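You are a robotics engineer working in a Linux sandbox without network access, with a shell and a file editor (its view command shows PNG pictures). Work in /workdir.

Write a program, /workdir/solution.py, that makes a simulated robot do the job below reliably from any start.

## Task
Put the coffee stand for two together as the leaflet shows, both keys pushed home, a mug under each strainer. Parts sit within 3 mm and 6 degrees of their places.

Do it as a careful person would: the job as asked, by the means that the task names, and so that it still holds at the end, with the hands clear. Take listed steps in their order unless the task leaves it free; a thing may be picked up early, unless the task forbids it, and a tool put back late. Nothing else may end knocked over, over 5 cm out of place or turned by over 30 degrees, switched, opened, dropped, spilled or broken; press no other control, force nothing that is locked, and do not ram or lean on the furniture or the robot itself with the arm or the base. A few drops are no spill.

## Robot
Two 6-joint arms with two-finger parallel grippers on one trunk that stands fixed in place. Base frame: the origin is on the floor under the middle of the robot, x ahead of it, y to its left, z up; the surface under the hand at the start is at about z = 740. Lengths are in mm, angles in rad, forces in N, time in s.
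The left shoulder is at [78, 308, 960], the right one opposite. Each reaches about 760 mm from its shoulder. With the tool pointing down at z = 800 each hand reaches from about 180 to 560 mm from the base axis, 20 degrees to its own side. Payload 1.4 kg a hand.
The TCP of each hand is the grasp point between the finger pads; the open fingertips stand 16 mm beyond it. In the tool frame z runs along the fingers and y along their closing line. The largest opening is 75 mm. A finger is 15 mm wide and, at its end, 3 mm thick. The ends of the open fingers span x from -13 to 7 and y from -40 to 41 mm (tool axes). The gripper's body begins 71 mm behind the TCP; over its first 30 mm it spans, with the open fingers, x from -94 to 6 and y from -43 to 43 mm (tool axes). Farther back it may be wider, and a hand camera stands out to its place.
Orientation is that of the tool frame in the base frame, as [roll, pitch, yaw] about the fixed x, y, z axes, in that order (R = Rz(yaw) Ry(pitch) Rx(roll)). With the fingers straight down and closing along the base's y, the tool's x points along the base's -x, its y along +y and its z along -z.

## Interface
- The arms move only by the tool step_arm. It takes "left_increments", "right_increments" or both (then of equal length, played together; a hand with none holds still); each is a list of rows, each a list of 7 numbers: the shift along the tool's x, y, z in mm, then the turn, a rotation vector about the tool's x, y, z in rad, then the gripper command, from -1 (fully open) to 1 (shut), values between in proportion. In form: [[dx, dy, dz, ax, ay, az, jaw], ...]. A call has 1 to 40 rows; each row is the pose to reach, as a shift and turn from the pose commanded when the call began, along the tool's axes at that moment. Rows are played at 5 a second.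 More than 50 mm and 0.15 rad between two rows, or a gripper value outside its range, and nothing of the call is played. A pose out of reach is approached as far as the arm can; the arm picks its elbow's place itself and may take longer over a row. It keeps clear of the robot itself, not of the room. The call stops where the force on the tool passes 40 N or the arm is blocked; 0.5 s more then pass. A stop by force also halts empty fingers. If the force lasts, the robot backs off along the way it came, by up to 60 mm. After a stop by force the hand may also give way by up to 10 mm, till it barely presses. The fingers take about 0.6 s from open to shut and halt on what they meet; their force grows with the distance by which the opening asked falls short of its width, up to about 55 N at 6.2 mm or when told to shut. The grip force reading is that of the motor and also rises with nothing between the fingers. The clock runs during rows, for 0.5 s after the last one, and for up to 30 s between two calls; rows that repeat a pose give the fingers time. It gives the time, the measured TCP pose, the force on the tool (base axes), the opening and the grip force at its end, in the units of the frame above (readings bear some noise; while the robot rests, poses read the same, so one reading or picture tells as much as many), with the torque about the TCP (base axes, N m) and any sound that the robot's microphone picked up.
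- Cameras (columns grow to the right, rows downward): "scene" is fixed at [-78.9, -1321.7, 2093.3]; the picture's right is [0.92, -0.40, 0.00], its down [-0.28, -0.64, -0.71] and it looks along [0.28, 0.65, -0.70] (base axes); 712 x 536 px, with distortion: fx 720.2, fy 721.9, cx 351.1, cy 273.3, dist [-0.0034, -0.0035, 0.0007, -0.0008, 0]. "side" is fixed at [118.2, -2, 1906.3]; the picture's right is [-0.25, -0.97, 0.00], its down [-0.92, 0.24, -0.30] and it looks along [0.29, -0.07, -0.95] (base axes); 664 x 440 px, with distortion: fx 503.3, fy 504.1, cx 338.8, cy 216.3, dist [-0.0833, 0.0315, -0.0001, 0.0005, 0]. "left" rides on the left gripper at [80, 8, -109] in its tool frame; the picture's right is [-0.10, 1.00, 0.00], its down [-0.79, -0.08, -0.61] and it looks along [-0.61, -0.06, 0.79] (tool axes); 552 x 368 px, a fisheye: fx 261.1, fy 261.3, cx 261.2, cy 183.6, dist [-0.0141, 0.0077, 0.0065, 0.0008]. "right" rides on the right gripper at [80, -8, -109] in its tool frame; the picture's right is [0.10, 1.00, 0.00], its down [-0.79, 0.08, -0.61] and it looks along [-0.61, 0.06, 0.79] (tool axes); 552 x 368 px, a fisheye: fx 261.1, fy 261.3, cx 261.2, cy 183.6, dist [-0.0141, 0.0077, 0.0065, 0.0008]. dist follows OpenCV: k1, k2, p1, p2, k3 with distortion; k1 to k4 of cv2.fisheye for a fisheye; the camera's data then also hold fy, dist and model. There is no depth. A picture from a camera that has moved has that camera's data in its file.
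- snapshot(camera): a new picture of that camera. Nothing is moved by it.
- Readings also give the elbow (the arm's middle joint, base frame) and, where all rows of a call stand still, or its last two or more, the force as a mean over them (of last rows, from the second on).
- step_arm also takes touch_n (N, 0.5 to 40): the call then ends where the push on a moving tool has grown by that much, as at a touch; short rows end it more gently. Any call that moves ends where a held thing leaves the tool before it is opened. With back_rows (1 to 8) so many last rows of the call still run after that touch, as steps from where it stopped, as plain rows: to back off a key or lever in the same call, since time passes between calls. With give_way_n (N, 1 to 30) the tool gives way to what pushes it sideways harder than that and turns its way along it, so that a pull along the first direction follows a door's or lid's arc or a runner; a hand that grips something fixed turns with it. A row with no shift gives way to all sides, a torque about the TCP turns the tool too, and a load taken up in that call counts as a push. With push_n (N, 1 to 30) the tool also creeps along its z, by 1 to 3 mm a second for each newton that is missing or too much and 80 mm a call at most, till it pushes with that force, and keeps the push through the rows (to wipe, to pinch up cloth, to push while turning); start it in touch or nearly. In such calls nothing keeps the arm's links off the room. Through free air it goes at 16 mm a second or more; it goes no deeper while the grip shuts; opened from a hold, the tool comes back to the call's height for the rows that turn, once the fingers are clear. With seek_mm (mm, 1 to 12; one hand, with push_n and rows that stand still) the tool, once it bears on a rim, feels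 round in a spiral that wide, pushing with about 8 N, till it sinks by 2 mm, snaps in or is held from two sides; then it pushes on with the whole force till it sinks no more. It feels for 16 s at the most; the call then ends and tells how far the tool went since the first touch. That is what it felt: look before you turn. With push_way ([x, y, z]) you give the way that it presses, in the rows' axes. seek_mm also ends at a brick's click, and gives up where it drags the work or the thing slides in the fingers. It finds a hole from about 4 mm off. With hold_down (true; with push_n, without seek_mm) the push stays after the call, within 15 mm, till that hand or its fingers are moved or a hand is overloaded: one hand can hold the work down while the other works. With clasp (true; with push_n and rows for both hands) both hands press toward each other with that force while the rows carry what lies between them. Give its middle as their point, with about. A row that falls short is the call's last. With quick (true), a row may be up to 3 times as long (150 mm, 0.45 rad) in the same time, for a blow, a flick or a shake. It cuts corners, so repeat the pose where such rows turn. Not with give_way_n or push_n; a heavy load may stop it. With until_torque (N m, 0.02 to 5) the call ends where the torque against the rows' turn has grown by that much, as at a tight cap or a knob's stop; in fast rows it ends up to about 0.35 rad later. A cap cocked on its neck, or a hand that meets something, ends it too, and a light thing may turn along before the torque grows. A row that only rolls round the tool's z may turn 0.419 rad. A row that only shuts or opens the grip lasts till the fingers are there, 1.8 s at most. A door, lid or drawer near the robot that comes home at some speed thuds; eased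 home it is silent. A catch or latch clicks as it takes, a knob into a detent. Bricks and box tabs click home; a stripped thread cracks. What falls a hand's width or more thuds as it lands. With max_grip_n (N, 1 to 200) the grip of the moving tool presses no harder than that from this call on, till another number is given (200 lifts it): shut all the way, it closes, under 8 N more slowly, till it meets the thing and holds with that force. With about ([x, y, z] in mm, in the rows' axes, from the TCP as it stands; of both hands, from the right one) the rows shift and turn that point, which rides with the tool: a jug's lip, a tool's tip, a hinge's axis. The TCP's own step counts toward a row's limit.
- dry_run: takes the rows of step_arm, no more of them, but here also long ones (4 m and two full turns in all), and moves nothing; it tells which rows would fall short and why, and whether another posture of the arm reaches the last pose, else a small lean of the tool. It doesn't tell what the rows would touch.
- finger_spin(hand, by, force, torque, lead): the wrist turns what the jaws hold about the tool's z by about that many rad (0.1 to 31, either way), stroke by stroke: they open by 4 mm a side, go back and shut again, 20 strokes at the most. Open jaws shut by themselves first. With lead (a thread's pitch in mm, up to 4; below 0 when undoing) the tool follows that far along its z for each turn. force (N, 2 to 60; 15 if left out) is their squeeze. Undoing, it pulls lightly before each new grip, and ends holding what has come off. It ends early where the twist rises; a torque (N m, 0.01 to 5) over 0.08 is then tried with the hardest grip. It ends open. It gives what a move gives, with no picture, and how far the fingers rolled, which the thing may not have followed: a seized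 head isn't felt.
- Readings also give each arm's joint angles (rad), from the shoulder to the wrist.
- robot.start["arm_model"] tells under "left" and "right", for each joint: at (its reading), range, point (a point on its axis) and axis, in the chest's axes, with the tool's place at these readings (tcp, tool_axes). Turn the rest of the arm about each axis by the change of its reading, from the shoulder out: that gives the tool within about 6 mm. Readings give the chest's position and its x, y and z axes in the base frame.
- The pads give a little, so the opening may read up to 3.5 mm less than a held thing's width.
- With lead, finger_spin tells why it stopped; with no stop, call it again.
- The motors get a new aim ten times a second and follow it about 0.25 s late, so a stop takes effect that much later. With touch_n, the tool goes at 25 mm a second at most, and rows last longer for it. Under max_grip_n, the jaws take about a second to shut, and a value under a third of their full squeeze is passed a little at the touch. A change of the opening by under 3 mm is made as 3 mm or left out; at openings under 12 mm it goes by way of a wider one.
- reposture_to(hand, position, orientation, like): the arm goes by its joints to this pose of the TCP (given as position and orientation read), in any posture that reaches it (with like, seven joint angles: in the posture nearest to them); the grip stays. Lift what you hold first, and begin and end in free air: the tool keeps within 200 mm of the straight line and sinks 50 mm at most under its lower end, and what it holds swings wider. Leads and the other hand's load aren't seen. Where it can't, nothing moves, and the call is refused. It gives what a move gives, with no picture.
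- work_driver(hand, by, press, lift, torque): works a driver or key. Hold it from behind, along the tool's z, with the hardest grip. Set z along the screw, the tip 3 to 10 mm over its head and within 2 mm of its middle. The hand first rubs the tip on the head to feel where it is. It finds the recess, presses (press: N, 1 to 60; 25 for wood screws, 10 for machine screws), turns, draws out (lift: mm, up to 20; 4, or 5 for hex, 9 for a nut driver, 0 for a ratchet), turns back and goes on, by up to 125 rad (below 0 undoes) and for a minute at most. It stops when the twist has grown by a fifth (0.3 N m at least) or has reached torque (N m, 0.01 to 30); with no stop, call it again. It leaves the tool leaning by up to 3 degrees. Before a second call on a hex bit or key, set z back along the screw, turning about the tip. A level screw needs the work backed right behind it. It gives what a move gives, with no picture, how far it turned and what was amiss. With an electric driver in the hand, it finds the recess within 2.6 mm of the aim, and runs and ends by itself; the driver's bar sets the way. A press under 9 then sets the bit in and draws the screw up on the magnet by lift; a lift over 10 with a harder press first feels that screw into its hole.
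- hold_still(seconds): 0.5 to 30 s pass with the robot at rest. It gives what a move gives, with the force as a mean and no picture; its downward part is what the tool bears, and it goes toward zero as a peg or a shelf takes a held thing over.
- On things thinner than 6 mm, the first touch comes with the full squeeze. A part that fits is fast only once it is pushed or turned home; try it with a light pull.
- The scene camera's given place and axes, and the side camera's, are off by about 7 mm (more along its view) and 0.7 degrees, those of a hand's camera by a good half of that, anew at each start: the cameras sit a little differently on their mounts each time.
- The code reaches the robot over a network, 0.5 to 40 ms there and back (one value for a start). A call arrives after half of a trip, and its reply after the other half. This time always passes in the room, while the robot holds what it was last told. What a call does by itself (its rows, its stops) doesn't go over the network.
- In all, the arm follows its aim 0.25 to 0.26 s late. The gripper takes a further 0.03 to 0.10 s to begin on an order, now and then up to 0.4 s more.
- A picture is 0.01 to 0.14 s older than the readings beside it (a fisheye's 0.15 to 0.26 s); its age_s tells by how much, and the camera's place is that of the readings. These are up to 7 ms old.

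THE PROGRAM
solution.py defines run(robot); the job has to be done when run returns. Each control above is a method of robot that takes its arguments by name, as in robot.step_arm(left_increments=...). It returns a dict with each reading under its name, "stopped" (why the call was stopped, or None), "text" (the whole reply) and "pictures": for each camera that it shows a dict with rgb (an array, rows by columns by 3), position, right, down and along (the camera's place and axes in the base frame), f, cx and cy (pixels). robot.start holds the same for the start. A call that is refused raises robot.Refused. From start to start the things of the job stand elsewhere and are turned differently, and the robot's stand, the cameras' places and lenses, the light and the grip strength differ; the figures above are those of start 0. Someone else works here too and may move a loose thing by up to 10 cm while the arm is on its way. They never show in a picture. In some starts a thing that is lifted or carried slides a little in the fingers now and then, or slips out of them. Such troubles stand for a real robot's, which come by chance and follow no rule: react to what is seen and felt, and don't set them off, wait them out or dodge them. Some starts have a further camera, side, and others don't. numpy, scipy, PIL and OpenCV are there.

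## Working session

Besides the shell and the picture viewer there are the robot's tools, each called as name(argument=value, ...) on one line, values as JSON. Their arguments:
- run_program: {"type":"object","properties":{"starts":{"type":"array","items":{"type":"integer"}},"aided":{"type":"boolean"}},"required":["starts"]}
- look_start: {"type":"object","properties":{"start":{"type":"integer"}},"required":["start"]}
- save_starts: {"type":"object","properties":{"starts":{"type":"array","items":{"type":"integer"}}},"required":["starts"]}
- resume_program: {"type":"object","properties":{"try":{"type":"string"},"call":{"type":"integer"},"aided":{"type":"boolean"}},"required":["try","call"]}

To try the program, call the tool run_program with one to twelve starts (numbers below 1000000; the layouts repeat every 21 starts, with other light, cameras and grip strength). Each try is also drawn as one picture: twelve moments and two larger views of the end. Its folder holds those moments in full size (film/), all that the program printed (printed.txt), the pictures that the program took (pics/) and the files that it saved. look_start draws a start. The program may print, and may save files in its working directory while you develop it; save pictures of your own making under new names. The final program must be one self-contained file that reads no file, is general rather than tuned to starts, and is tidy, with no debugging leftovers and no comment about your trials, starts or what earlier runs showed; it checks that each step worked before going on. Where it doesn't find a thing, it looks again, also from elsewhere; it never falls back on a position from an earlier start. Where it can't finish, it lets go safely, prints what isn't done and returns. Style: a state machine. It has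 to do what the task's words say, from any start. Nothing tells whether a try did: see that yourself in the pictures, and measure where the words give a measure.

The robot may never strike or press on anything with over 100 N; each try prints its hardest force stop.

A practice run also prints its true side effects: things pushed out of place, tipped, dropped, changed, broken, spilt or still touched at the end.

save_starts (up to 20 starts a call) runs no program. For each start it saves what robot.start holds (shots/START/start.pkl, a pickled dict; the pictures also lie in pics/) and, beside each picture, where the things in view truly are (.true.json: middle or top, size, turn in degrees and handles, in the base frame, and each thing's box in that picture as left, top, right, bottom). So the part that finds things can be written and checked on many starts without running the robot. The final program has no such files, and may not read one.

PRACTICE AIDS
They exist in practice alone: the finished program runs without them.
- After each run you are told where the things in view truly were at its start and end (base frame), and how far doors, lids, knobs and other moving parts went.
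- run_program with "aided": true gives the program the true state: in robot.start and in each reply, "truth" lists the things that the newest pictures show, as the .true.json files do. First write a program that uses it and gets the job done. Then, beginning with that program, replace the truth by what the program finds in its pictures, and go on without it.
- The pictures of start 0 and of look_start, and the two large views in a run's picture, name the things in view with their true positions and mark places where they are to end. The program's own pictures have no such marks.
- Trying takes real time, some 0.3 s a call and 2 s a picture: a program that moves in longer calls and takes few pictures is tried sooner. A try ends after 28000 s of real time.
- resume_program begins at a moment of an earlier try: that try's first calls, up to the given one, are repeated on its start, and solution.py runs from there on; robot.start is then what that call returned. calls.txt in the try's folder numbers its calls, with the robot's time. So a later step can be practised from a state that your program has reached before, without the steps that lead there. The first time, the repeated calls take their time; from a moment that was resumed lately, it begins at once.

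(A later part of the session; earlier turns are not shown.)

```bash
cd /workdir && cat src/g_plan.py
```

```text
# ------------------------------------------------------------------------------------------------- planning

FAR, ARM_MARGIN = 30.0, 20.0


class Scene:
    """What an arm has to keep clear of: the table, shapes at their poses, and balls."""

    def __init__(self, things, balls=()):
        self.shapes = [(thing.shape, thing.pose) for thing in things] + [(TRUNK, pose())]
        self.balls, self.floor, self.leeway = balls, TABLE, 0.0

    def clearance(self, balls):
        """The free room round each ball, as far as FAR."""
        centres, radii = balls[..., :3].reshape(-1, 3), balls[..., 3].ravel()
        room = np.minimum(centres[:, Z] - self.floor, FAR + radii)
        for shape, placed in self.shapes:
            corners, near = carry(placed, shape.corners), np.arange(len(centres))
            middle, half = (corners.max(0) + corners.min(0)) / 2, np.ptp(corners, axis=0) / 2
            for axis in (Y, X, Z):
                near = near[np.abs(centres[near, axis] - middle[axis]) < half[axis] + room[near]]
            room[near] = np.minimum(room[near], shape.distance(carry(inverse(placed), centres[near])))
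        if len(self.balls):
            room = np.minimum(room, (cdist(centres, self.balls[:, :3]) - self.balls[:, 3]).min(1))
        return (room - radii).reshape(balls.shape[:-1])


def posture_costs(linkage, scene, tools, in_hand):
    """How awkward poses of the tool are, by the room left to joints, fingers and arm; infinite where there is none."""
    angles, room = linkage.reach(tools)
    costs = np.full(len(tools), np.inf)
    good = np.flatnonzero(room > 0.05 - 0.035 * scene.leeway)
    for some in np.array_split(good, len(good) // 1000 + 1) if len(good) else ():
        balls = arm_balls(linkage.hand, angles[some], in_hand[some] if in_hand.ndim == 3 else in_hand)
        clearance = scene.clearance(place_balls(linkage.stance, balls))
        fingers, rest = clearance[:, :len(FINGER_BALLS)].min(1), clearance[:, len(FINGER_BALLS):].min(1)
        cost = 0.1 / room[some].clip(0.03) + 2 / fingers.clip(1, 7) + 10 / rest.clip(1, 25)
        costs[some] = np.where((fingers > 1.5 - scene.leeway) & (rest > 6 - 4 * scene.leeway), cost, np.inf)
    return costs


def route(limb, scene, goal, margin, stride):
    """True joint angles, close together, from where the arm is to the goal, with the clearance at each; or None.

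    The way keeps a margin, except near its ends, and prefers legs that are shorter than the stride.
    """
    linkage, in_hand = limb.linkage, limb.hand_and_load()

    def measure(angles):
        return scene.clearance(place_balls(linkage.stance, arm_balls(limb.hand, angles, in_hand))).min(-1)

    ends = np.array([linkage.true_angles, goal])
    tools, spare = forward(limb.hand, ends)[0], measure(ends)

    def wanted(angles):
        away = length(forward(limb.hand, angles)[0][:, None, :3, 3] - tools[:, :3, 3])
        return np.minimum((spare - 2 + 0.15 * away).min(1), margin)

    raised = flat(shift(*grid((0, -50, -110), (-50, 0, 50), (30, 70, 130, 200)))[:, None] @ tools)
    raised, room = backward(limb.hand, raised)
    folded = np.repeat(ends, 18, 0)
    folded[:, 1:4] = np.tile(np.radians(np.transpose(grid((-20, 5, 30), (60, 100, 140), (20, 70)))), (2, 1))
    nodes = loft(ends, raised[room > 0.1], folded)
    pairs = nodes[RANDOM.integers(len(nodes), size=(2, 150))]
    mixed = pairs[0] + RANDOM.random((150, 6)) * (pairs[1] - pairs[0]) + RANDOM.normal(size=(150, 6)) * 0.25
    nodes = loft(nodes, mixed.clip(LOWEST + [0, 0.2, 0.5, 0.2, 0.3, 0.1], HIGHEST - [0, 0.2, 0.3, 0.2, 0.3, 0.1]))
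    nodes = nodes[measure(nodes) > wanted(nodes)]
    travel = cdist(*[nodes * [450, 450, 350, 260, 220, 130]] * 2)
    weights, checked = travel * (1 + travel / stride) + 30, {}
    while len(checked) < 250:
        _, parents = dijkstra(weights, indices=1, return_predecessors=True)
        if parents[0] < 0:
            break
        legs, at = [], 0
        while at != 1:
            leg = at, parents[at]
            if leg not in checked:
                angles = np.linspace(*nodes[list(leg)], int(travel[leg] / 14) + 2)[1:]
                checked[leg] = angles, measure(angles)
                if (checked[leg][1] < wanted(angles)).any():
                    weights[leg] = weights[leg[::-1]] = np.inf
                    break
            legs.append(checked[leg])
            at = parents[at]
        else:
            return tuple(map(np.concatenate, zip(*legs)))
    return None


@dataclass
class Move:
    """A hand takes a part by a grasp to a goal: its seat, a stop on the way, or the other hand's grasp."""
    cost: float
    hand: str
    grasp: Grasps
    ending: str
    goal: np.ndarray
    taker: Grasps = None


def exit_costs(linkage, scene, tools, grasps):
    """For grasps at these poses: the cost of the first of the EXITS that is free, and which one that is."""
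    costs, chosen = np.full(len(tools), np.inf), np.zeros(len(tools), int)
    for index, way in enumerate(EXITS):
        left = np.flatnonzero((costs > 2 + 0.1 * index) & grasps.exits[:, index])
        worst = np.zeros(len(left))
        for share in (1, 0.6, 0.25):
            balls = hand_balls(linkage.hand, grasps.openings[left])
            worst = np.maximum(worst, posture_costs(linkage, scene, tools[left] @ pose(share * way), balls))
            better = worst + 0.1 * index < costs[left]
            left, worst = left[better], worst[better]
        costs[left], chosen[left] = worst + 0.1 * index, index
    return costs, chosen


def shortlist(costs, count):
    """Marks a varied choice of the cheaper ones among finite costs."""
    chosen = np.argsort(costs + RANDOM.exponential(2, costs.shape), None)[:count]
    return np.isin(np.arange(costs.size), chosen).reshape(costs.shape) & np.isfinite(costs)


class Planner:
    """Finds the first move of the cheapest chain that takes a part from where it is to one of some seats."""
    STOP, HAND_OVER = 2.5, 3.0

    def __init__(self, world, part, scene, avoided=()):
        self.world, self.part, self.kind, self.scene = world, part, part.kind, scene
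        self.grasps = self.kind.grasps
        holder = world.holder(part)
        if holder:
            self.grasps += replace(holder.grasp, tools=inverse(part.frame.local))[None]
            self.taking = np.full((2, len(self.grasps)), np.inf)
            self.taking[HANDS.index(holder.hand), -1] = 0
        else:
            self.taking = self.costs(part.pose[None], (0, 0, world.lift(part)))[0]
            if scene.leeway and part.kind.mass < 0.05 and np.isfinite(self.taking).sum() < 4:
                self.grasps += self.slanted()
                self.taking = self.costs(part.pose[None], (0, 0, world.lift(part)))[0]
            self.taking += 8 / max(1, np.isfinite(self.taking).sum())  # a few grasps only are easily lost
        for hand, tool in avoided:
            distance, angle = apart(self.grasps.tools, tool)
            self.taking[HANDS.index(hand), (distance < 15) & (angle < 20)] += 2

    def slanted(self):
        """More grasps of a light part that lies at the limit of reach."""
        found = self.grasps[:0]
        for hand in HANDS * 12:
            grasps = self.kind.slanted(30000)
            tools, linkage = self.part.pose @ grasps.tools, self.world.limbs[hand].linkage
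            near = np.flatnonzero(linkage.reach(tools)[1] > 0)[:4000]
            costs = posture_costs(linkage, self.scene, tools[near], hand_balls(hand, grasps.openings[near]))
            found += self.kind.free(grasps[near[np.isfinite(costs)]])
            if len(found) > 300:
                break
        return found

    def costs(self, placements, way, wanted=True):
        """For each placement, hand and grasp: the cost of coming in open and of leaving along a way, or back."""
        result = np.full((len(placements), 2, len(self.grasps)), np.inf, np.float32)
        for side, hand in enumerate(HANDS):
            linkage = self.world.limbs[hand].linkage
            place, index = np.nonzero(np.broadcast_to(wanted, result.shape)[:, side])
            tools = placements[place] @ self.grasps.tools[index]
            ways, worst = np.broadcast_to(way, (len(placements), 3))[place], np.zeros(len(place))
            left = np.flatnonzero(linkage.reach(tools)[1] > 0)
            shut = [(share, self.grasps.widths) for share in (1, 0, 0.4) if np.any(way)]
            for share, gaps in [(0, self.grasps.openings), *shut]:
                balls = hand_balls(hand, gaps[index[left]])
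                cost = posture_costs(linkage, self.scene, pose(share * ways[left]) @ tools[left], balls)
                worst[left] = np.maximum(worst[left], cost)
                left = left[np.isfinite(cost)]
            leaving = exit_costs(linkage, self.scene, tools[left], self.grasps[index[left]])[0]
            result[place[left], side, index[left]] = np.maximum(worst[left], leaving)
        return result + np.float32(self.grasps.costs)

    def cheapest(self, costs, goals, ending):
        total = costs + self.taking
        goal, side, grasp = np.unravel_index(total.argmin(), total.shape)
        return Move(total.min(), HANDS[side], self.grasps[grasp], ending, goals[goal])

    def plan(self, seats, stops, stop_first=False):
        """The first move, or None. Stops are places where the part can be put down and taken anew."""
        twins = self.kind.twins[:1] if len(self.kind.twins) > 2 else self.kind.twins
        seats = flat(seats[:, None] @ self.kind.twins)
        ways = seats[:, :3, :3] @ self.kind.entry
        direct = self.costs(seats, ways, shortlist(self.taking, 300 if len(twins) < len(self.kind.twins) else 9999))
        best = self.cheapest(direct + (np.inf if stop_first else 0), seats, "seat")
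        if best.cost <= self.taking.min() + self.STOP + 3.5:
            return best if np.isfinite(best.cost) else None
        some = slice(None, None, len(self.kind.twins) // len(twins))
        to_go = self.costs(seats[some], ways[some]).min(0)
        moves = [] if stop_first else [best, self.hand_over(self.taking, to_go)[0]]
        for extra in (0, 250):
            if extra:
                to_go = np.minimum(to_go, self.hand_over(np.zeros(to_go.shape), to_go, 120)[1])
            via = self.by_stops(stops, to_go, extra)
            moves += [self.cheapest(via, stops, "stop")] if len(stops) else []
            if extra:
                onward = np.minimum(via.min(0, initial=np.inf), np.inf if stop_first else to_go)
                moves.append(self.hand_over(self.taking, onward)[0])
            if any(np.isfinite(move.cost) for move in moves):
                return min(moves, key=lambda move: move.cost)
        return None

    def by_stops(self, stops, to_go, extra):
        """For each stop, hand and grasp: the cost of putting the part down there and going on, by more stops or not."""
        wanted = shortlist(self.taking, 70) | shortlist(to_go, 70) | shortlist(np.zeros(to_go.shape), extra)
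        stopping = self.costs(stops, (0, 0, self.world.lift(self.part)), wanted)
        for _ in range(3):
            via = stopping + (stopping + to_go).min((1, 2))[:, None, None] + self.STOP
            to_go = np.minimum(to_go, via.min(0, initial=np.inf))
        return via

    def hand_over(self, so_far, to_go, count=40):
        """The cheapest move that passes the part, in the air, from grasps with these costs so far to grasps with
        these still to go; and for each giving grasp the cost of going on in that way."""
        best, grasps, onward = Move(np.inf, "", None, "hand", None), self.grasps, np.full(to_go.shape, np.inf)
        spots = shift(*grid((300, 380), (-110, 0, 110), (1000, 1080)))
        goals = spots[RANDOM.integers(len(spots), size=300)] @ pose(axes=Rotation.random(300, RANDOM).as_matrix())
        goals = goals @ pose(-self.kind.shape.middle)
        goals = goals[self.scene.clearance(place_balls(goals, self.kind.shape.skin)).min(1) > 25]
        for side, hand in enumerate(HANDS):
            givers, takers = np.flatnonzero(shortlist(so_far[side], count)), np.flatnonzero(shortlist(to_go[1 - side], 40))
            if not len(givers) or not len(takers):
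                continue
            giving = place_balls(grasps.tools[givers], hand_balls(hand, grasps.openings[givers]))
            taking = place_balls(grasps.tools[takers], hand_balls(OTHER[hand], grasps.openings[takers]))
            gaps = np.array([gap_between(balls, taking) for balls in giving])
            wanted = np.zeros(to_go.shape, bool)
            wanted[side, givers], wanted[1 - side, takers] = gaps.max(1) > 10, gaps.max(0) > 10
            costs = self.costs(goals, (0, 0, 0), wanted)
            total = ((costs[:, side] + so_far[side])[:, givers, None] + self.HAND_OVER
                     + (costs[:, 1 - side] + to_go[1 - side])[:, None, takers]
                     + np.where(gaps > 10, 20 / gaps.clip(1, 40), np.inf))
            onward[side, givers] = total.min((0, 2))
            for index in np.argsort(total, None)[:200]:
                goal, giver, taker = np.unravel_index(index, total.shape)
                move = Move(total.flat[index], hand, grasps[givers[giver]], "hand", goals[goal], grasps[takers[taker]])
                if move.cost < best.cost and self.arms_apart(move):
                    best = move
        return best, onward

    def arms_apart(self, move):
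        """Whether the arms keep clear of each other while the one comes in for a part and the other leaves it."""
        def balls(hand, grasp, share):
            linkage = self.world.limbs[hand].linkage
            angles = linkage.reach(move.goal @ grasp.tools @ pose(share * EXITS[grasp.exits.argmax()]))[0]
            return place_balls(linkage.stance, arm_balls(hand, angles, hand_balls(hand, grasp.openings)))

        for first, second in ((0, 0), (0, 0.5), (0, 1), (0.5, 0), (1, 0)):
            giving, taking = balls(move.hand, move.grasp, first), balls(OTHER[move.hand], move.taker, second)
            rest = len(FINGER_BALLS)
            if gap_between(giving, taking) < 10 or gap_between(giving[rest:], taking[rest:]) < 30:
                return False
        return True


def gap_between(balls, others):
    """The least gap between some balls and each stack of others."""
    gaps = cdist(others[..., :3].reshape(-1, 3), balls[:, :3]) - balls[:, 3]
    return (gaps.min(1).reshape(others.shape[:-1]) - others[..., 3]).min(-1)


def vantages(world, hand, scene, points, beside=None):
    """Poses of the tool, best first, from which its camera shows some points; if asked, across another's view."""
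    limb, middle, size = world.limbs[hand], points.mean(0), length(np.ptp(points, axis=0))
    yaw, pitch, roll, way = grid(np.arange(0, 360, 20), (0, 20, 40, 60, 80), (-90, -45, 0, 45, 90), (50, 100, 160, 230))
    tools = pointing(middle, yaw, pitch, roll) @ shift(-35, 0, -way)
    in_hand = hand_balls(hand, 75.0) + [0, 0, 0, 12]
    costs = posture_costs(limb.linkage, scene, tools, in_hand) + np.abs(way - 50 - size / 4) / 60
    eyes = (tools @ limb.camera.local)[:, :3, 3]
    sights = unit(eyes - middle)
    costs += 2 * np.abs(sights[:, Z] - (0.8 if beside is None else 0.5)) + RANDOM.random(len(costs)) * 0.7
    if beside is not None:
        costs += 4 * np.abs(sights @ unit(beside - middle)) ** 2
    best = np.argsort(costs)[:min(60, np.isfinite(costs).sum())]
    shapes = Scene(world.present()).shapes
    blockers, points = Blockers(shapes, world.limbs[OTHER[hand]].balls()), RANDOM.permutation(points)[:60]
    hidden = np.array([blockers.hide(eyes[index], points + 25 * sights[index]).mean() for index in best])
    return tools[best[np.argsort(costs[best] + 5 * hidden)]]
```

```bash
cd /workdir && cat src/e_world.py
```

```text
# ---------------------------------------------------------------------------------------------------- world

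class Thing:
    """A part of the stand or a fixture. Its status: missing, fixed, loose, held or fitted."""

    def __init__(self, name, shape, belief):
        self.name, self.shape, self.kind, self.status = name, shape, KINDS.get(name), "missing"
        self.frame, self.confirmed, self.dropped, self.looks = Frame(belief, pose(), np.zeros(6)), False, False, 0
        self.evidence = 0  # how well pictures have borne out which way it is turned
        self.hints, self.decoys = [], []  # poses near which it may well be when it is missing, and where it wasn't
        self.leads, self.searches = [], 0  # its doubtful sightings, and the looks that were taken in search of it

    def put(self, status, local, sigmas, parent=None):
        self.status = status
        self.frame.put(local, sigmas, parent, self.shape.middle)

    @property
    def pose(self):
        return self.frame.pose

    @property
    def points(self):
        return carry(self.pose, self.shape.skin[:, :3])

    @property
    def rests(self):
        return SAME if not self.kind else self.kind.landings if self.dropped else self.kind.rests

    @property
    def lookalikes(self):
        upsets = self.kind.upsets if self.dropped else ()
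        return loft(*[self.kind.lookalikes @ upset for upset in (pose(), *upsets)])

    def lose(self, *hints):
        if self.status == "loose":
            self.decoys.append(self.pose)
        self.hints, self.leads, self.status = list(hints), [], "missing"


class Limb:
    """What is known of one arm: its linkage, its camera, its fingers and what they hold."""

    def __init__(self, belief, hand, reply):
        self.hand, self.held, self.grasp = hand, None, None
        self.linkage = Linkage(belief, hand, np.zeros(6))
        self.fingers = [Thing("finger", shape, belief) for shape in FINGERS]
        self.read(reply)
        mount = inverse(self.reading) @ camera_pose(reply["pictures"][hand])
        self.camera = Frame(belief, mount, spread((3.5, 2.5, 4.5), 0.4), self.linkage)

    def read(self, reply):
        axes = Rotation.from_euler("xyz", reply[self.hand + "_orientation"]).as_matrix()
        self.reading = pose(reply[self.hand + "_position"], axes)
        self.gap = reply[self.hand + "_finger_gap"]
        self.force = np.array(reply[self.hand + "_contact_force"])
        self.linkage.moved_to(backward(self.hand, self.reading)[0])
        for side, finger in zip(SIDES, self.fingers):
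            finger.put("fixed", shift(y=side * self.gap / 2), spread(0.15, 0.1), self.linkage)

    @property
    def pose(self):
        return self.linkage.pose

    def unload(self):
        self.held, self.linkage.load = None, (0.0, np.zeros(3))

    def hand_and_load(self):
        load = [place_balls(self.held.frame.local, self.held.shape.skin)] if self.held else []
        return loft(hand_balls(self.hand, self.gap), *load)

    def balls(self, tool=None, margin=0):
        """The arm as balls, where it is or with its tool at a pose, and with a margin round all but the fingers."""
        angles = self.linkage.true_angles if tool is None else self.linkage.reach(tool)[0]
        balls = place_balls(self.linkage.stance, arm_balls(self.hand, angles, hand_balls(self.hand, self.gap)))
        balls[len(FINGER_BALLS):, 3] += margin
        return balls


@dataclass
class Sighting:
    merit: float
    pose: np.ndarray
    sigmas: np.ndarray
    fit: Fit


GOOD_FIT = 0.45
WITHIN_REACH = np.any([length(PLAN - waist[:2]) < 840 for waist in WAIST.values()], 0)
AHEAD = length(PLAN - (450, 0)) < 400
FIT_FLOOR = np.diag(spread(0.2, 0.15) ** 2)


class World:
    """The things and the arms as they are believed to be, and how pictures correct that."""

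    def __init__(self, reply):
        self.belief = Belief()
        self.limbs = {hand: Limb(self.belief, hand, reply) for hand in HANDS}
        self.cameras = {hand: limb.camera for hand, limb in self.limbs.items()}
        for name, picture in reply["pictures"].items():
            if name not in HANDS:
                self.cameras[name] = Frame(self.belief, camera_pose(picture), spread((4, 4, 7), 0.5))
        self.table, self.used = np.zeros((2, *PLAN.shape[:2]), np.uint8)  # its top, and where the things came
        self.votes, self.things, self.still = np.zeros(PLAN.shape[:2]), [], False

    def read(self, reply):
        self.still = False
        for limb in self.limbs.values():
            limb.read(reply)

    def add(self, name, shape):
        self.things.append(Thing(name, shape, self.belief))
        return self.things[-1]

    def present(self):
        return [thing for thing in self.things if thing.status != "missing"]

    def named(self, name):
        return [thing for thing in self.things if thing.name == name]

    def missing(self):
        return [thing for thing in self.things if thing.status == "missing" and thing.shape is not LEAFLET]

    def doubtful(self):
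        return [thing for thing in self.things if thing.status == "loose" and not thing.confirmed
                and thing.shape is not LEAFLET]

    def holder(self, part):
        return next((limb for limb in self.limbs.values() if limb.held is part), None)

    def add_fixtures(self):
        """Turns the base's frame to the back, and adds the rests that the board, crest and strainers came on."""
        (base,), (leaflet,), (crest,), strainers = map(self.named, ("base", "leaflet", "crest", "strainer"))
        if (base.pose[:3, 3] - [60, 0, 0]) @ base.pose[:3, Y] < 0:
            base.frame.rename(turn(Z, 180))
        if leaflet.status == "missing":
            leaflet.put("fixed", base.pose @ shift(y=270), spread((50, 25, 0), (0, 0, 8)))
        base.status = leaflet.status = "fixed"
        fill(self.used, loft(*[thing.points for thing in self.present()]), 1)
        self.add("battens", BATTENS).put("fixed", pose(), np.zeros(6), base.frame)
        first, second = (part.pose[:3, 3] for part in strainers)
        rack = pose((first + second) / 2 - [0, 0, 27], rotation(Z, np.arctan2(*(second - first)[1::-1])))
        for name, shape, placed, parts in (("rack", RACK, rack, strainers), ("holder", HOLDER, crest.pose @ shift(z=-4), [crest])):
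            fixture = self.add(name, shape)
            fixture.put("fixed", placed, spread((4, 4, 0.5), (0.2, 0.2, 1.5)))
            for part in parts:
                part.put("loose", inverse(placed) @ part.pose, spread((1.5, 1.5, 0.5), (1, 1, 3)), fixture.frame)

    def likely_spot(self, visited):
        """Where to look next for the missing things: at hints, then at leads and round the table in turn."""
        for found, other in itertools.permutations(self.named("strainer")):
            if found.status == "loose" and other.status == "missing" and not self.named("rack"):
                other.hints = list(found.pose @ shift(ENDS * 95))
        hints, leads = [], []
        for thing in self.missing():
            thing.searches += 1
            hints += [carry(hint, [thing.shape.middle])[0] for hint in thing.hints]
            leads += [(lead.merit, carry(lead.pose, [thing.shape.middle])[0]) for lead in thing.leads]
        leads = [spot for _, spot in sorted(leads, key=lambda lead: -lead[0])] * (len(visited) % 2)
        fresh = [spot for spot in hints + leads
                 if (cdist([spot], visited) < 30).sum() <= (spot[Z] > TABLE + 60) + len(visited) // 14]
        middle = np.mean(hints[:1] or [thing.pose[:3, 3] for thing in self.present()] or [(400, 0, 0)], 0)
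        table = PLAN[cv2.erode(self.table | (length(PLAN - (450, 0)) < 200), np.ones((12, 12))) > 0]
        table = np.c_[table, np.full(len(table), TABLE + 20)]
        promise = np.minimum(cdist(table, visited).min(1), 200) - 0.25 * length((table - middle)[:, :2])
        return fresh[0] if fresh else table[promise.argmax()]

    def hold(self, limb, part, grasp):
        """Notes that a hand has shut on a part, which lines that up with the pads."""
        if self.holder(part):
            self.holder(part).unload()
        astray = to_twist(inverse(limb.pose) @ part.pose @ grasp.tools)
        local = from_twist(astray * [1, 0, 1, 0, 1, 0]) @ inverse(grasp.tools)
        limb.held, limb.grasp, limb.linkage.load = part, grasp, (part.kind.mass, carry(local, [part.shape.middle])[0])
        part.put("held", local, spread(0.5, 0.8 if part.kind.snug else 1.5), limb.linkage)

    def loosen(self, part, share=1.0):
        """Allows for a part's having slid or turned between the pads, which leave flat faces little room to tilt."""
        tilt = 0.6 if part.kind.snug else 2
        part.frame.shake(share * spread((3, 0.7, 3), (tilt, 5, tilt)), inverse(part.frame.local)[:3, 3])

    def in_plain_sight(self, view, thing):
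        """Whether most of a thing's outline should show in a view."""
        relative = inverse(view.frame.pose) @ thing.pose
        outline = thing.shape.edges[facing(thing.shape.edges, relative)[0]]
        shown = visible_edges(view, thing.shape, relative, self.blockers(view.frame)(thing), 0.05)
        return facing(shown, relative)[0].sum() > 0.5 * len(outline)

    @staticmethod
    def close(view, shape, placed):
        return view.fisheye and apart(placed, view.frame.pose)[0] < 330 + shape.radius

    def judge(self, view, thing, fit):
        """Confirms a loose thing that fits from near by. One that doesn't fit is doubted, and then given up."""
        close = self.close(view, thing.shape, thing.pose)
        if fit.quality < GOOD_FIT:
            if (close or not view.fisheye) and thing.kind and self.in_plain_sight(view, thing):
                if close or not thing.confirmed:
                    thing.lose(thing.pose)
                thing.confirmed, thing.looks = False, 0
        elif close and not thing.confirmed and fit.points > 20:
            worth = merit(view, thing.shape, thing.pose, fit, self.blockers(view.frame)(thing), 1)
            rival = self.spot(view, thing) if thing.dropped else None
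            if rival and rival.merit > worth + 0.04:
                self.adopt(view, thing, rival)
            elif worth < (0.25 if fit.quality < 0.66 else 0.06) and thing.shape is not LEAFLET:
                thing.lose()
            else:
                if thing.kind:
                    self.turn_right(view, thing)
                thing.confirmed = not thing.kind or thing.evidence > 10

    def lift(self, part):
        """How far a part has to rise to be clear of what it rests on or in."""
        raised = part.status == "loose" and part.name == "board" and part.pose[Z, 3] > TABLE + 100
        return 55 if raised else {"strainer": 84, "crest": 30}.get(part.name, 24)

    def stops(self, part):
        """Where a part can be put down for a while: a strainer or the crest in its rest, others on the table.

        One that was dropped may also be laid down there in any way in which it might have landed.
        """
        others = [thing for thing in self.present() if thing is not part and thing.status != "held"]
        own, rests = SAME[:0], part.kind.landings[len(part.kind.rests):] if part.dropped else SAME[:0]
        if part.name == "strainer":
            own = flat(self.named("rack")[0].pose @ shift(ENDS * 47.5, 0, 27)[:, None] @ ALL_ROUND)
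            scene = Scene([thing for thing in others if thing.name != "rack"])
            own = own[scene.clearance(place_balls(own, part.shape.skin)).min(1) > 4]
        elif part.name == "crest":
            own = self.named("holder")[0].pose @ shift(z=4) @ BOTH_WAYS
        else:
            rests = loft(part.kind.rests[[0] * (1 + len(rests) // 2)], rests)
        if not len(rests):
            return own
        free = self.table & cv2.dilate(self.used, np.ones((35, 35)))
        for corners in [carry(thing.pose, thing.shape.corners) for thing in others] + TRUNK.solids:
            fill(free, corners, 0)
        room = cv2.distanceTransform(free, cv2.DIST_L2, 5) * CELL
        near = np.min([length(PLAN - waist[:2]) for waist in WAIST.values()], 0) < 540
        spots = RANDOM.permutation(PLAN[(room > 40) & near])[:8000]
        rests = shift(*-carry(rests, [part.shape.middle])[:, 0, :2].T) @ rests
        stops = shift(*spots.T, TABLE) @ turn(Z, RANDOM.uniform(0, 360, len(spots))) @ RANDOM.choice(rests, len(spots))
        rows, columns = cells(carry(stops, part.shape.skin[::3, :3])).T
        return loft(own, stops[room[rows, columns].min(0) > 28][:260 + 140 * part.dropped])

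    def blockers(self, camera):
        """Everything that can hide something from a camera frame, as a function of the thing that is looked at."""
        solids, balls, extra = self.present(), [], [(TRUNK, pose())]
        for limb in self.limbs.values():
            if camera is limb.camera:
                solids += limb.fingers
                extra.append((PALM, limb.pose))
                balls.append(limb.balls()[-14:-3])
            else:
                balls.append(limb.balls() + [0, 0, 0, 3])
        placed = {thing: (thing.shape, thing.pose) for thing in solids}
        return lambda target: Blockers([item for thing, item in placed.items() if thing is not target] + extra,
                                       loft(*balls))

    def relative(self, view, thing):
        """A thing's pose in the camera's frame, and how a twist of it there depends on the belief."""
        placed = thing.pose
        rows = adjoint(inverse(placed)) @ (thing.frame.jacobian() - view.frame.jacobian())
        return inverse(view.frame.pose) @ placed, rows

    def observe(self, view, things):
        """Fits these things to a picture and learns from it. Gives the fits of those that should show."""
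        before = self.belief.mean.copy(), self.belief.covariance.copy()
        for _ in range(3):
            blockers, camera = self.blockers(view.frame), inverse(view.frame.pose)
            shown = {thing: visible_edges(view, thing.shape, camera @ thing.pose, blockers(thing), 3)
                     for thing in things}
            shown = {thing: edges for thing, edges in sorted(shown.items(), key=lambda item: -len(item[1]))
                     if len(edges) >= 12}
            resting = {thing: edges for thing, edges in shown.items() if thing.status != "held"}
            guessed = self.align(view, resting)
            blockers = self.blockers(view.frame)
            fits = {thing: self.measure(view, thing, blockers(thing)) for thing in shown}
            agreeing = sum(fits[thing].points for thing in resting if fits[thing].quality > GOOD_FIT)
            if not guessed or agreeing > 0.5 * sum(map(len, resting.values())):
                return fits
            self.belief.mean, self.belief.covariance = (values.copy() for values in before)
        blockers = self.blockers(view.frame)
        return {thing: self.measure(view, thing, blockers(thing)) for thing in shown if thing not in resting}

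    def align(self, view, shown):
        """Where the camera's pose is still rough, matches all things at once. Tells whether it did."""
        if not shown:
            return False
        anchor = min(shown, key=lambda thing: np.trace(self.belief.about(self.relative(view, thing)[1])[:3, :3]))
        relative, rows = self.relative(view, anchor)
        edges = Edges.joined([edges.moved(inverse(anchor.pose) @ thing.pose) for thing, edges in shown.items()])
        rates, covariance = pixel_rates(view, edges.points, relative).reshape(-1, 6), self.belief.about(rows)
        normal = rates.T @ rates / len(edges)
        if np.trace(normal @ covariance) < 4 ** 2:
            return False
        self.belief.learn(rows, normal, normal @ search(view, edges, relative, covariance), FIT_FLOOR)
        return True

    def measure(self, view, thing, blockers):
        relative, rows = self.relative(view, thing)
        covariance = self.belief.about(rows) + FIT_FLOOR
        edges = visible_edges(view, thing.shape, relative, blockers, 3)
        fit = fit_edges(view, thing.shape, relative, covariance, blockers, search(view, edges, relative, covariance))
        if fit.quality > GOOD_FIT and len(edges) > 3:
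            self.belief.learn(rows, fit.information, fit.pull, roughness(edges.points, inverse(relative)[:3, 3]))
        return fit

    def map_table(self, view):
        """Adds a view's votes on where the table's top is, the steeper ones counting more, and redraws the plan of it."""
        eye = view.frame.pose[:3, 3]
        steepness = 1 / (1 + (length(PLAN - eye[:2]) / max(1, eye[Z] - TABLE)) ** 2)
        votes = (view.likeness["table"] - 0.35) * self.unexplained(view, self.present())
        self.votes += view.from_above(np.float32(votes), TABLE) * steepness * (1 if view.fisheye else 2)
        wood = cv2.morphologyEx(np.uint8((self.votes > 0.02) & WITHIN_REACH), cv2.MORPH_OPEN, np.ones((9, 9)))
        if wood.any():
            patches = cv2.connectedComponents(wood)[1]
            kept = [np.bincount(patches[wood > 0]).argmax(), *np.unique(patches[(wood > 0) & AHEAD])]
            wood = np.uint8(np.isin(patches, kept))
            self.table = cv2.fillConvexPoly(wood, cv2.convexHull(cv2.findNonZero(wood)), 1)

    def unexplained(self, view, known):
        """The pixels that neither these things nor the robot account for."""
        mask = np.ones(view.rgb.shape[:2], np.uint8)
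        solids = [carry(thing.pose, corners) for thing in known for corners in thing.shape.solids[:thing.shape.clear]]
        for limb in self.limbs.values():
            if view.frame is limb.camera:
                solids += [carry(finger.pose, corners) for finger in limb.fingers for corners in finger.shape.solids]
                solids.append(carry(limb.pose, PALM.corners))
            else:
                solids += [row[:3] + (row[3] + 10) * np.r_[np.eye(3), -np.eye(3)] for row in limb.balls()]
        for corners in solids + TRUNK.solids * (not view.fisheye):
            pixels = view.pixels(carry(inverse(view.frame.pose), corners))
            if view.shows(pixels).any():
                cv2.fillConvexPoly(mask, cv2.convexHull(pixels.round().astype(np.int32)), 0)
        return mask

    def spot(self, view, thing):
        """The best sighting in a picture of a thing that is taken for missing, or None if it has too little merit."""
        known = [other for other in self.present() if other is not thing and not (thing.dropped and other.shape is BASE)]
        shape, blockers, mask = thing.shape, self.blockers(view.frame)(thing), self.unexplained(view, known)
        likeness, sightings = view.likeness[shape.colour] * mask, []
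        area = cv2.erode(self.table, np.ones((7, 7))) if thing.kind else self.table
        poses = resting(shape, thing.rests, view, likeness, area)
        scores = showing(view, shape, poses, likeness, 5)
        play = spread((5, 5, 5), (1, 1, 6)) if thing.name == "board" else spread((5, 5, 0.4), (0.2, 0.2, 6))
        guesses = [(placed, play, 1) for placed in distinct(shape, poses, scores, 8, 100)]
        if thing.dropped and view.fisheye and guesses:
            seeds = distinct(shape, poses, scores, 24, 40)
            guesses += [(placed, spread(4, 6), 0.9) for placed in leaning(shape, seeds, view, likeness)]
        decoys = [decoy for other in self.named(thing.name) for decoy in other.decoys if not self.close(view, shape, decoy)]
        for placed, play, share in guesses:
            placed, fit = settle(view, shape, placed, play, blockers)
            likely = placed[:2, Y] @ placed[:2, 3] > 0 if shape is LEAFLET else area[tuple(cells(placed[:, 3]))]
            if fit.quality > GOOD_FIT and likely and all(apart(decoy, placed)[0] > 25 for decoy in decoys):
                share *= max(0.8 * thing.dropped, grounding(view, shape, placed, blockers))
                sigmas = play * [12, 12, 1, 1, 1, 1] + thing.dropped * spread((0, 0, 3), (3, 3, 0))
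                sightings.append(Sighting(share * merit(view, shape, placed, fit, blockers, mask), placed, sigmas, fit))
        for hint in thing.hints if view.fisheye else ():
            placed, fit = settle(view, shape, hint, spread((7, 7, 3), (4, 4, 8)), blockers)
            if fit.quality > GOOD_FIT and fit.points > 30 and not self.taken(thing, placed):
                worth = 0.8 * merit(view, shape, placed, fit, blockers, 1)
                sightings.append(Sighting(worth, placed, spread((9, 9, 3), 4), fit))
        best = max(sightings, key=lambda one: one.merit * (1 + 0.3 * self.close(view, shape, one.pose)), default=None)
        if best and best.merit > max(0.25, 0.42 - 0.008 * thing.searches):
            return best
        thing.leads += [best] if best and best.merit > 0.15 else []
        return None

    def adopt(self, view, thing, sighting):
        """Takes a thing to lie as it was sighted, until further looks confirm that or not."""
        thing.put("loose", sighting.pose, sighting.sigmas)
        self.belief.learn(self.relative(view, thing)[1], sighting.fit.information, np.zeros(6), FIT_FLOOR)
        thing.confirmed, thing.looks, thing.evidence = False, 0, 0

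    def taken(self, thing, placed):
        """Whether another thing of the same kind is known to be at a pose."""
        return any(other.name == thing.name and other is not thing and apart(other.pose, placed)[0] < 15
                   for other in self.present())

    def turn_right(self, view, thing, trust=0):
        """Turns a thing to that one of its lookalike poses which the pictures bear out best."""
        blockers, turns = self.blockers(view.frame)(thing), thing.lookalikes
        support, edge_map = np.zeros(len(turns)), view.edge_map(3) - view.clutter
        for index, placed in enumerate(inverse(view.frame.pose) @ thing.pose @ turns):
            edges = visible_edges(view, thing.shape, placed, blockers, 0.3)
            pixels, normals, steps = view.project(edges, placed)
            support[index] = steps @ view.pick(edge_map, view.direction(normals), pixels)
        trust += thing.evidence if thing.status == "held" else min(thing.evidence, 25)
        best = support.argmax() if support.max() > support[0] + trust else 0
        if apart(turns[best], pose())[1] > 7:
            frame, thing.evidence = thing.frame, 0
            thing.put(thing.status, frame.local @ turns[best], spread((3, 3, 1), (0.5, 0.5, 4)), frame.parent)
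            self.measure(view, thing, blockers)
        thing.evidence += max(0, support[best] - support[apart(turns[best], turns)[1] > 20].max(initial=-np.inf))


def roughness(points, eye):
    """The covariance that a fit of these edge points has at best. A small thing's distance and turn show poorly."""
    middle, scatter = points.mean(0), np.cov(points.T) + np.eye(3)
    depth = 0.4 * (middle - eye) / np.sqrt(np.trace(scatter))
    floor, change = FIT_FLOOR.copy(), adjoint(pose(middle))
    floor[:3, :3] += np.outer(depth, depth)
    floor[3:, 3:] += 0.3 ** 2 * np.linalg.inv(np.trace(scatter) * np.eye(3) - scatter)
    return change @ floor @ change.T


def settle(view, shape, placed, sigmas, blockers):
    """Fits a shape near a pose, without learning from it."""
    relative, covariance = inverse(view.frame.pose) @ placed, pivoted(placed, shape.middle, sigmas)
    start = search(view, visible_edges(view, shape, relative, blockers, 3), relative, covariance)
    fit = fit_edges(view, shape, relative, covariance, blockers, start)
    return placed @ from_twist(fit.twist), fit


def merit(view, shape, placed, fit, blockers, unexplained):
    """How strongly a view bears out a fitted shape, by its edges and its colour."""
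    camera, points = view.frame.pose, carry(placed, shape.body)
    pixels = view.pixels(carry(inverse(camera), points))
    seen = view.shows(pixels) & ~blockers.hide(camera[:3, 3], points)
    if not seen.any():
        return 0
    colour = view.pick((view.likeness[shape.colour] * unexplained)[None], 0, pixels[seen]).mean()
    return np.sqrt(seen.mean()) * fit.quality * min(1, colour / (0.35 if shape is MUG else 0.6))


def grounding(view, shape, placed, blockers):
    """How much of the table's colour shows round a shape's outline."""
    relative = inverse(view.frame.pose) @ placed
    edges = visible_edges(view, shape, relative, blockers, 3)
    outline, normals, _ = view.project(edges[facing(edges, relative)[0]], relative)
    ground = view.likeness["table"] + view.likeness["teak"] * (shape is STRAINER)
    return min(1, 0.2 + view.pick(ground[None], 0, outline + 5 * normals).mean() / 0.35) if len(outline) else 0
```

```bash
cd /workdir && sleep 200; cat tmp/dryA.txt tmp/dryB.txt | cut -c1-420; cat dev/tail.py; cat dev/sm.py
```

```text
0 85s 730c 176l  dish:r70(2) dish:r4(9) mug:r56(2) mug:r56(6) set_down mug:l56(2) board:r65(15) set_down post:l50(9) set_down post:l50(2) post:l50(8) set_down post:l50(3) board:r40(5) key:l18(5) drive key:l18(11) set_down key:r24(6) drive inspect crest:l8(4) strainer:r14(7) set_down strainer:r14(2) strainer:r14(7) set_down strainer:r14(2) inspect | 
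1 50s 702c 170l  dish:r70(2) dish:r70(3) mug:r56(2) mug:r56(2) post:l50(7) set_down post:r50(2) post:l50(7) set_down post:r50(2) board:l18(12) hand_over key:l24(7) drive key:l18(8) set_down key:r18(3) drive inspect crest:l8(2) strainer:r14(6) set_down strainer:r14(2) strainer:r14(6) set_down strainer:r14(2) inspect | 
2 39s 687c 168l  dish:r70(2) dish:r70(3) mug:l56(2) mug:r56(2) board:r65(16) set_down post:l50(3) post:l50(8) set_down post:r50(2) board:l40(5) key:l24(7) drive key:l18(8) set_down key:r18(3) drive inspect crest:l8(4) strainer:r14(6) set_down strainer:r14(2) strainer:r14(6) set_down strainer:r14(2) inspect | 
10 76s 686c 168l  dish:r70(3) dish:r4(9) mug:r56(2) mug:r56(2) board:r65(15) set_down post:l50(3) post:l50(7) set_down post:r50(3) board:r40(5) key:l18(3) drive key:l18(11) set_down key:r24(6) drive inspect crest:l8(4) strainer:r14(7) set_down strainer:r14(2) strainer:r14(7) set_down strainer:r14(2) inspect | 
11 50s 657c 167l  dish:r70(3) dish:r70(2) mug:r56(2) mug:r56(2) key:r24(17) set_down post:r50(8) set_down post:r50(3) post:l50(13) hand_over board:r40(4) key:l18(8) set_down key:r18(3) drive key:r18(3) drive inspect crest:r8(26) strainer:r14(4) strainer:r14(6) set_down strainer:r14(2) inspect | 
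12 38s 678c 167l  dish:r70(2) dish:r70(3) mug:r56(2) mug:r56(6) set_down mug:l56(2) post:l50(5) post:l50(8) set_down post:r50(2) board:l18(5) key:l18(3) drive key:l24(14) set_down key:r18(4) drive inspect crest:l8(2) strainer:r14(6) set_down strainer:r14(2) strainer:r14(6) set_down strainer:r14(2) inspect | 
13 35s 647c 163l  dish:r70(2) dish:r70(4) mug:r56(2) mug:r56(2) post:l50(3) post:l50(8) set_down post:l50(3) board:r40(5) key:l18(3) drive key:l18(9) set_down key:r18(4) drive inspect crest:l8(3) strainer:r14(6) set_down strainer:r14(2) strainer:r14(7) set_down strainer:r14(2) inspect | 


# ===== development tail (not part of the final program) =====
import os, pickle, sys, time, traceback
os.environ.setdefault("OMP_NUM_THREADS", "1")
np.set_printoptions(precision=1, suppress=True, linewidth=170)
_G = globals()
_SH = {id(v): k for k, v in _G.items() if isinstance(v, Shape)}
_SH.update({id(f): ("F", i) for i, f in enumerate(FINGERS)})

class _P(pickle.Pickler):
    def persistent_id(self, o):
        if isinstance(o, type) and _G.get(o.__name__) is o and o.__module__ == Shape.__module__: return ("cls", o.__name__)
        if isinstance(o, Shape): return ("shape", _SH[id(o)])
        if isinstance(o, Kind): return ("kind", o.name)
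        if isinstance(o, Spy): return ("robot",)
class _U(pickle.Unpickler):
    robot = None
    def persistent_load(self, p):
        if p[0] == "cls": return _G[p[1]]
        if p[0] == "shape": return _G[p[1]] if isinstance(p[1], str) else FINGERS[p[1][1]]
        if p[0] == "kind": return KINDS[p[1]]
        return self.robot
def load_state(f, robot=None):
    u = _U(open(f, "rb")); u.robot = robot; return u.load()

_LOG = None
def log(*a):
    global _LOG
    _LOG = _LOG or open("log.txt", "a"); print(*a, file=_LOG, flush=True)

class Spy:
    def __init__(s, robot, n=0):
        s.r, s.n, s.start, s.Refused, s.clock, s.truth, s.calls = robot, n, robot.start, robot.Refused, 0, {}, open("calls.pkl", "ab")
    def __getattr__(s, name):
        def f(**k):
            r = getattr(s.r, name)(**k); s.n += 1; s.last = r; s.clock = r.get("clock", s.clock)
            if name == "step_arm":
                h = "left" if "left_increments" in k else "right"; rows = np.array(k[h + "_increments"])
                odd = r["stopped"] or "as far as" in r["text"] or "sound" in r["text"] or "hear" in r["text"] or len(k) > 1
                log(f"  #{s.n} {s.clock:.1f} {h[0]} n{len(rows)} d{rows[-1,:3]} p{np.array(r[h+'_position'])} F{np.array(r[h+'_contact_force'])} g{r[h+'_finger_gap']} {r[h+'_gripper_force']}", {a: b for a, b in k.items() if "incr" not in a} or "", ("\n!! " + str(r["stopped"]) + " | " + " ".join(l for l in r["text"].splitlines() if not l.startswith(("left_", "right_", "chest", "clock")))) if odd else "")
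            pickle.dump((s.n, name, k, {a: b for a, b in r.items() if a != "pictures"}), s.calls); s.calls.flush()
            return r
        return f

_NAMES = {'stand base': 'base', 'top board': 'board', 'wooden key': 'key', 'painted crest': 'crest', 'drip dish': 'dish', 'blue enamel mug': 'mug', 'strainer cone': 'strainer', 'stand post': 'post'}
def draw(world, view, sc=2):
    im = cv2.resize(np.ascontiguousarray((255 * (view.rgb / 230).clip(0, 1) ** .7).astype('uint8')[..., ::-1]), None, fx=sc, fy=sc, interpolation=cv2.INTER_CUBIC)
    bl = world.blockers(view.frame); C = inverse(view.frame.pose)
    for t in [t for t in world.present() if t.shape.clear] + [t for t in view.fits if t.name == "finger"]:
        e = visible_edges(view, t.shape, C @ t.pose, bl(t), 3); u = view.pixels(carry(C @ t.pose, e.points)); f = view.fits.get(t)
        col = (255, 255, 0) if f is None else (0, 255, 0) if f.quality > GOOD_FIT else (255, 0, 255)
        for a in u: cv2.circle(im, tuple(np.round(((a + .5) * sc - .5) * 16).astype(int)), 7, col, -1, cv2.LINE_AA, 4)
        if f and len(u): cv2.putText(im, f'{f.quality:.2f}', tuple((u.mean(0) * sc).astype(int)), 0, .45, (0, 255, 255), 1)
    return im
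def degs(t): return np.r_[t[:3], np.degrees(t[3:])]

_look, _enter, _plan = Assembly.look, Assembly.enter, Assembly.plan
def _dlook(self, camera, *a, **k):
    w = self.world; before = {t: (t.status, t.pose) for t in w.things}; b0 = self.base.pose; t0 = time.time()
    os.makedirs("ck", exist_ok=True); os.makedirs("ov", exist_ok=True)
    if DUMP: _P(open(f"ck/look{self.robot.n + 1 + (camera in HANDS and not w.still):04d}.pkl", "wb")).dump((self, camera))
    view = _look(self, camera, *a, **k)
    if DUMP: pickle.dump(self.robot.last["pictures"][camera], open(f"ck/pic{self.robot.n:04d}.pkl", "wb"))
    txt = " ".join(f"{t.name[:3]}:{f.quality:.2f}/{f.points}" for t, f in view.fits.items())
    chg = " ".join(f"{t.name}:{before[t][0]}>{t.status}" if before[t][0] != t.status else f"{t.name}~{apart(inverse(b0) @ before[t][1], inverse(self.base.pose) @ t.pose)[0]:.0f}" for t in w.things if before[t][0] != t.status or t.status != "missing" and apart(inverse(b0) @ before[t][1], inverse(self.base.pose) @ t.pose)[0] > 4)
    log(f"LOOK #{self.robot.n} {camera} {time.time() - t0:.1f}s", txt, "|", chg)
    p = self.part
    if p is not None and p.status != "missing":
        rel = inverse(self.base.pose) @ p.pose; rows = adjoint(inverse(p.pose)) @ (p.frame.jacobian() - self.base.frame.jacobian())
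        line = f"     {p.name} {p.status} in base {degs(to_twist(rel))} sd {np.array2string(degs(np.sqrt(np.diag(w.belief.about(rows)))), precision=2)}"
        if p.status == "held": line += f" off grasp {degs(to_twist(inverse(w.holder(p).grasp.tools) @ inverse(p.frame.local)))}"
        log(line)
    tr = self.robot.last.get("truth"); tr = tr if isinstance(tr, list) else (tr or {}).get("things", [])
    for t in tr:
        if _NAMES.get(t["name"]) == "base": self.robot.truth["base"] = t
    if p is not None and p.status != "missing" and "base" in self.robot.truth:
        b = self.robot.truth["base"]; B = pose([*b["centre"][:2], 740]) @ turn(Z, b["yaw"])
        if B[:3, 1] @ self.base.pose[:3, 1] < 0: B = B @ turn(Z, 180)
        mine = carry(inverse(self.base.pose) @ p.pose, [p.shape.middle])[0]
        c = [(carry(inverse(B), [t["centre"]])[0], t) for t in tr if _NAMES.get(t["name"]) == p.name]
        if c:
            at, t = min(c, key=lambda e: length(e[0] - mine))
            log(f"     TRUTH {at} yaw {(t['yaw'] - b['yaw'] + 180) % 360 - 180} tilt {t['tilt']} est-truth {mine - at} base {b['centre'][:2]} {b['yaw']}")
    cv2.imwrite(f"ov/{self.robot.n:04d}.jpg", draw(w, view), [1, 88])
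    return view
def _denter(self, state):
    os.makedirs("ck", exist_ok=True)
    _P(open(f"ck/{self.robot.n:04d}_{state.__name__}.pkl", "wb")).dump((self, state.__name__))
    log(f"STATE #{self.robot.n} t={self.robot.clock:.0f} real={time.time() - _T0:.0f} {state.__name__} {self.part.name if self.part else ''}")
    if STOP_AT and STOP_AT(self, state.__name__): return None
    try: return _enter(self, state)
    except Trouble as e: log("TROUBLE", e); raise
    except Exception: log("TROUBLE crash"); log(traceback.format_exc()); raise
def _dplan(self, part, *a, **k):
    t0 = time.time(); m = _plan(self, part, *a, **k)
    log(f"PLAN {part.name} {time.time() - t0:.1f}s", m and f"{m.hand} w{m.grasp.widths:.0f} tcp{m.grasp.tools[:3, 3]} z{np.array2string(m.grasp.tools[:3, 2], precision=2)} > {m.ending} {m.goal[:3, 3]} cost {m.cost:.1f}")
    return m
Assembly.look, Assembly.enter, Assembly.plan = _dlook, _denter, _dplan
RESUME, STOP_AT, DUMP, EXPERIMENT, _T0 = None, None, True, None, time.time()

def run(robot):
    try:
        if RESUME:
            spy = Spy(robot, int(os.path.basename(RESUME)[:4])); machine, state = load_state(RESUME, spy)
            for a in machine.arms.values(): a.__dict__.setdefault("goal", None)
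            if "left_position" in robot.start: machine.world.read(robot.start)
            if EXPERIMENT: return EXPERIMENT(machine)
            machine.run(getattr(machine, state))
        else: Assembly(Spy(robot)).run()
    except Exception:
        log(traceback.format_exc()); print(traceback.format_exc()[-100:])
    log(f"END real={time.time() - _T0:.0f}")
START = int(os.getcwd().split("start")[-1]) if "start" in os.getcwd() else -1
def skip(*names):
    global STEPS
    STEPS = tuple(s for s in STEPS if s[0] not in names) + tuple(s for s in STEPS if s[0] in names)
def limit(seconds, troubles=6):
    global STOP_AT
    Assembly.PATIENCE = troubles
    STOP_AT = lambda m, s: time.time() - _T0 > seconds
def drops(*names):
    todo, _play = list(names), Arm.play
    def play(arm, aims):
        p = arm.limb.held
        if p and p.name in todo and len(aims) >= 7 and sys._getframe(2).f_code.co_name in ("bring", "hand_over"):
            todo.remove(p.name); k = int(RANDOM.integers(3, max(4, len(aims) // 2 + 1))); log("DROP", p.name, "at row", k, "of", len(aims), (aims[k] @ p.frame.local)[:3, 3])
            gaps = np.zeros(len(aims) + 3); gaps[k:k + 3] = min(75, arm.limb.gap + 12)
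            arm.send(np.concatenate([aims, aims[-1:], aims[-1:], aims[-1:]]), gaps); return arm.rest()
        return _play(arm, aims)
    Arm.play = play
# sm.py run [starts] : one line of states per start
import sys,glob,re
run=int(sys.argv[1]);AB=dict(survey='',locate='L',choose='',fetch='f',carry='',set_down='D',hand_over='H',bring='b',line_up='',insert='i',release='r',drive='V',check='',recover='',inspect='INSPECT',give_up='GIVEUP',put_aside='A')
for d in sorted(glob.glob(f'/workdir/runs/{run:03d}_*'),key=lambda d:int(d.split('start')[1])):
    s=d.split('start')[1]
    if sys.argv[2:] and s not in sys.argv[2:]: continue
    out=s+':';new=True
    for l in open(d+'/log.txt'):
        m=re.match(r'STATE #(\d+) t=\S+ real=\S+ (\w+) ?(\w*)',l)
        if m:
            if m[2]=='fetch' and new: out+=f' {m[3][:3]}{m[1]}';new=False
            out+=AB.get(m[2],m[2])
            if m[2] in('check','recover'): new=True
        elif l.startswith('TROUBLE'): out+='<'+''.join(w[:4].capitalize() for w in l.split()[1:] if w not in('the','its','in','to','a','into','with'))+'>'
        elif 'heard' in l: out+='*'+l.split('heard:')[1].split()[0].strip(',')+'*'
        elif l.startswith('END'): out+=' '+l.strip()
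        elif re.match(r'\w+Error',l): out+=' '+l.strip()[:60]
    print(out)
```

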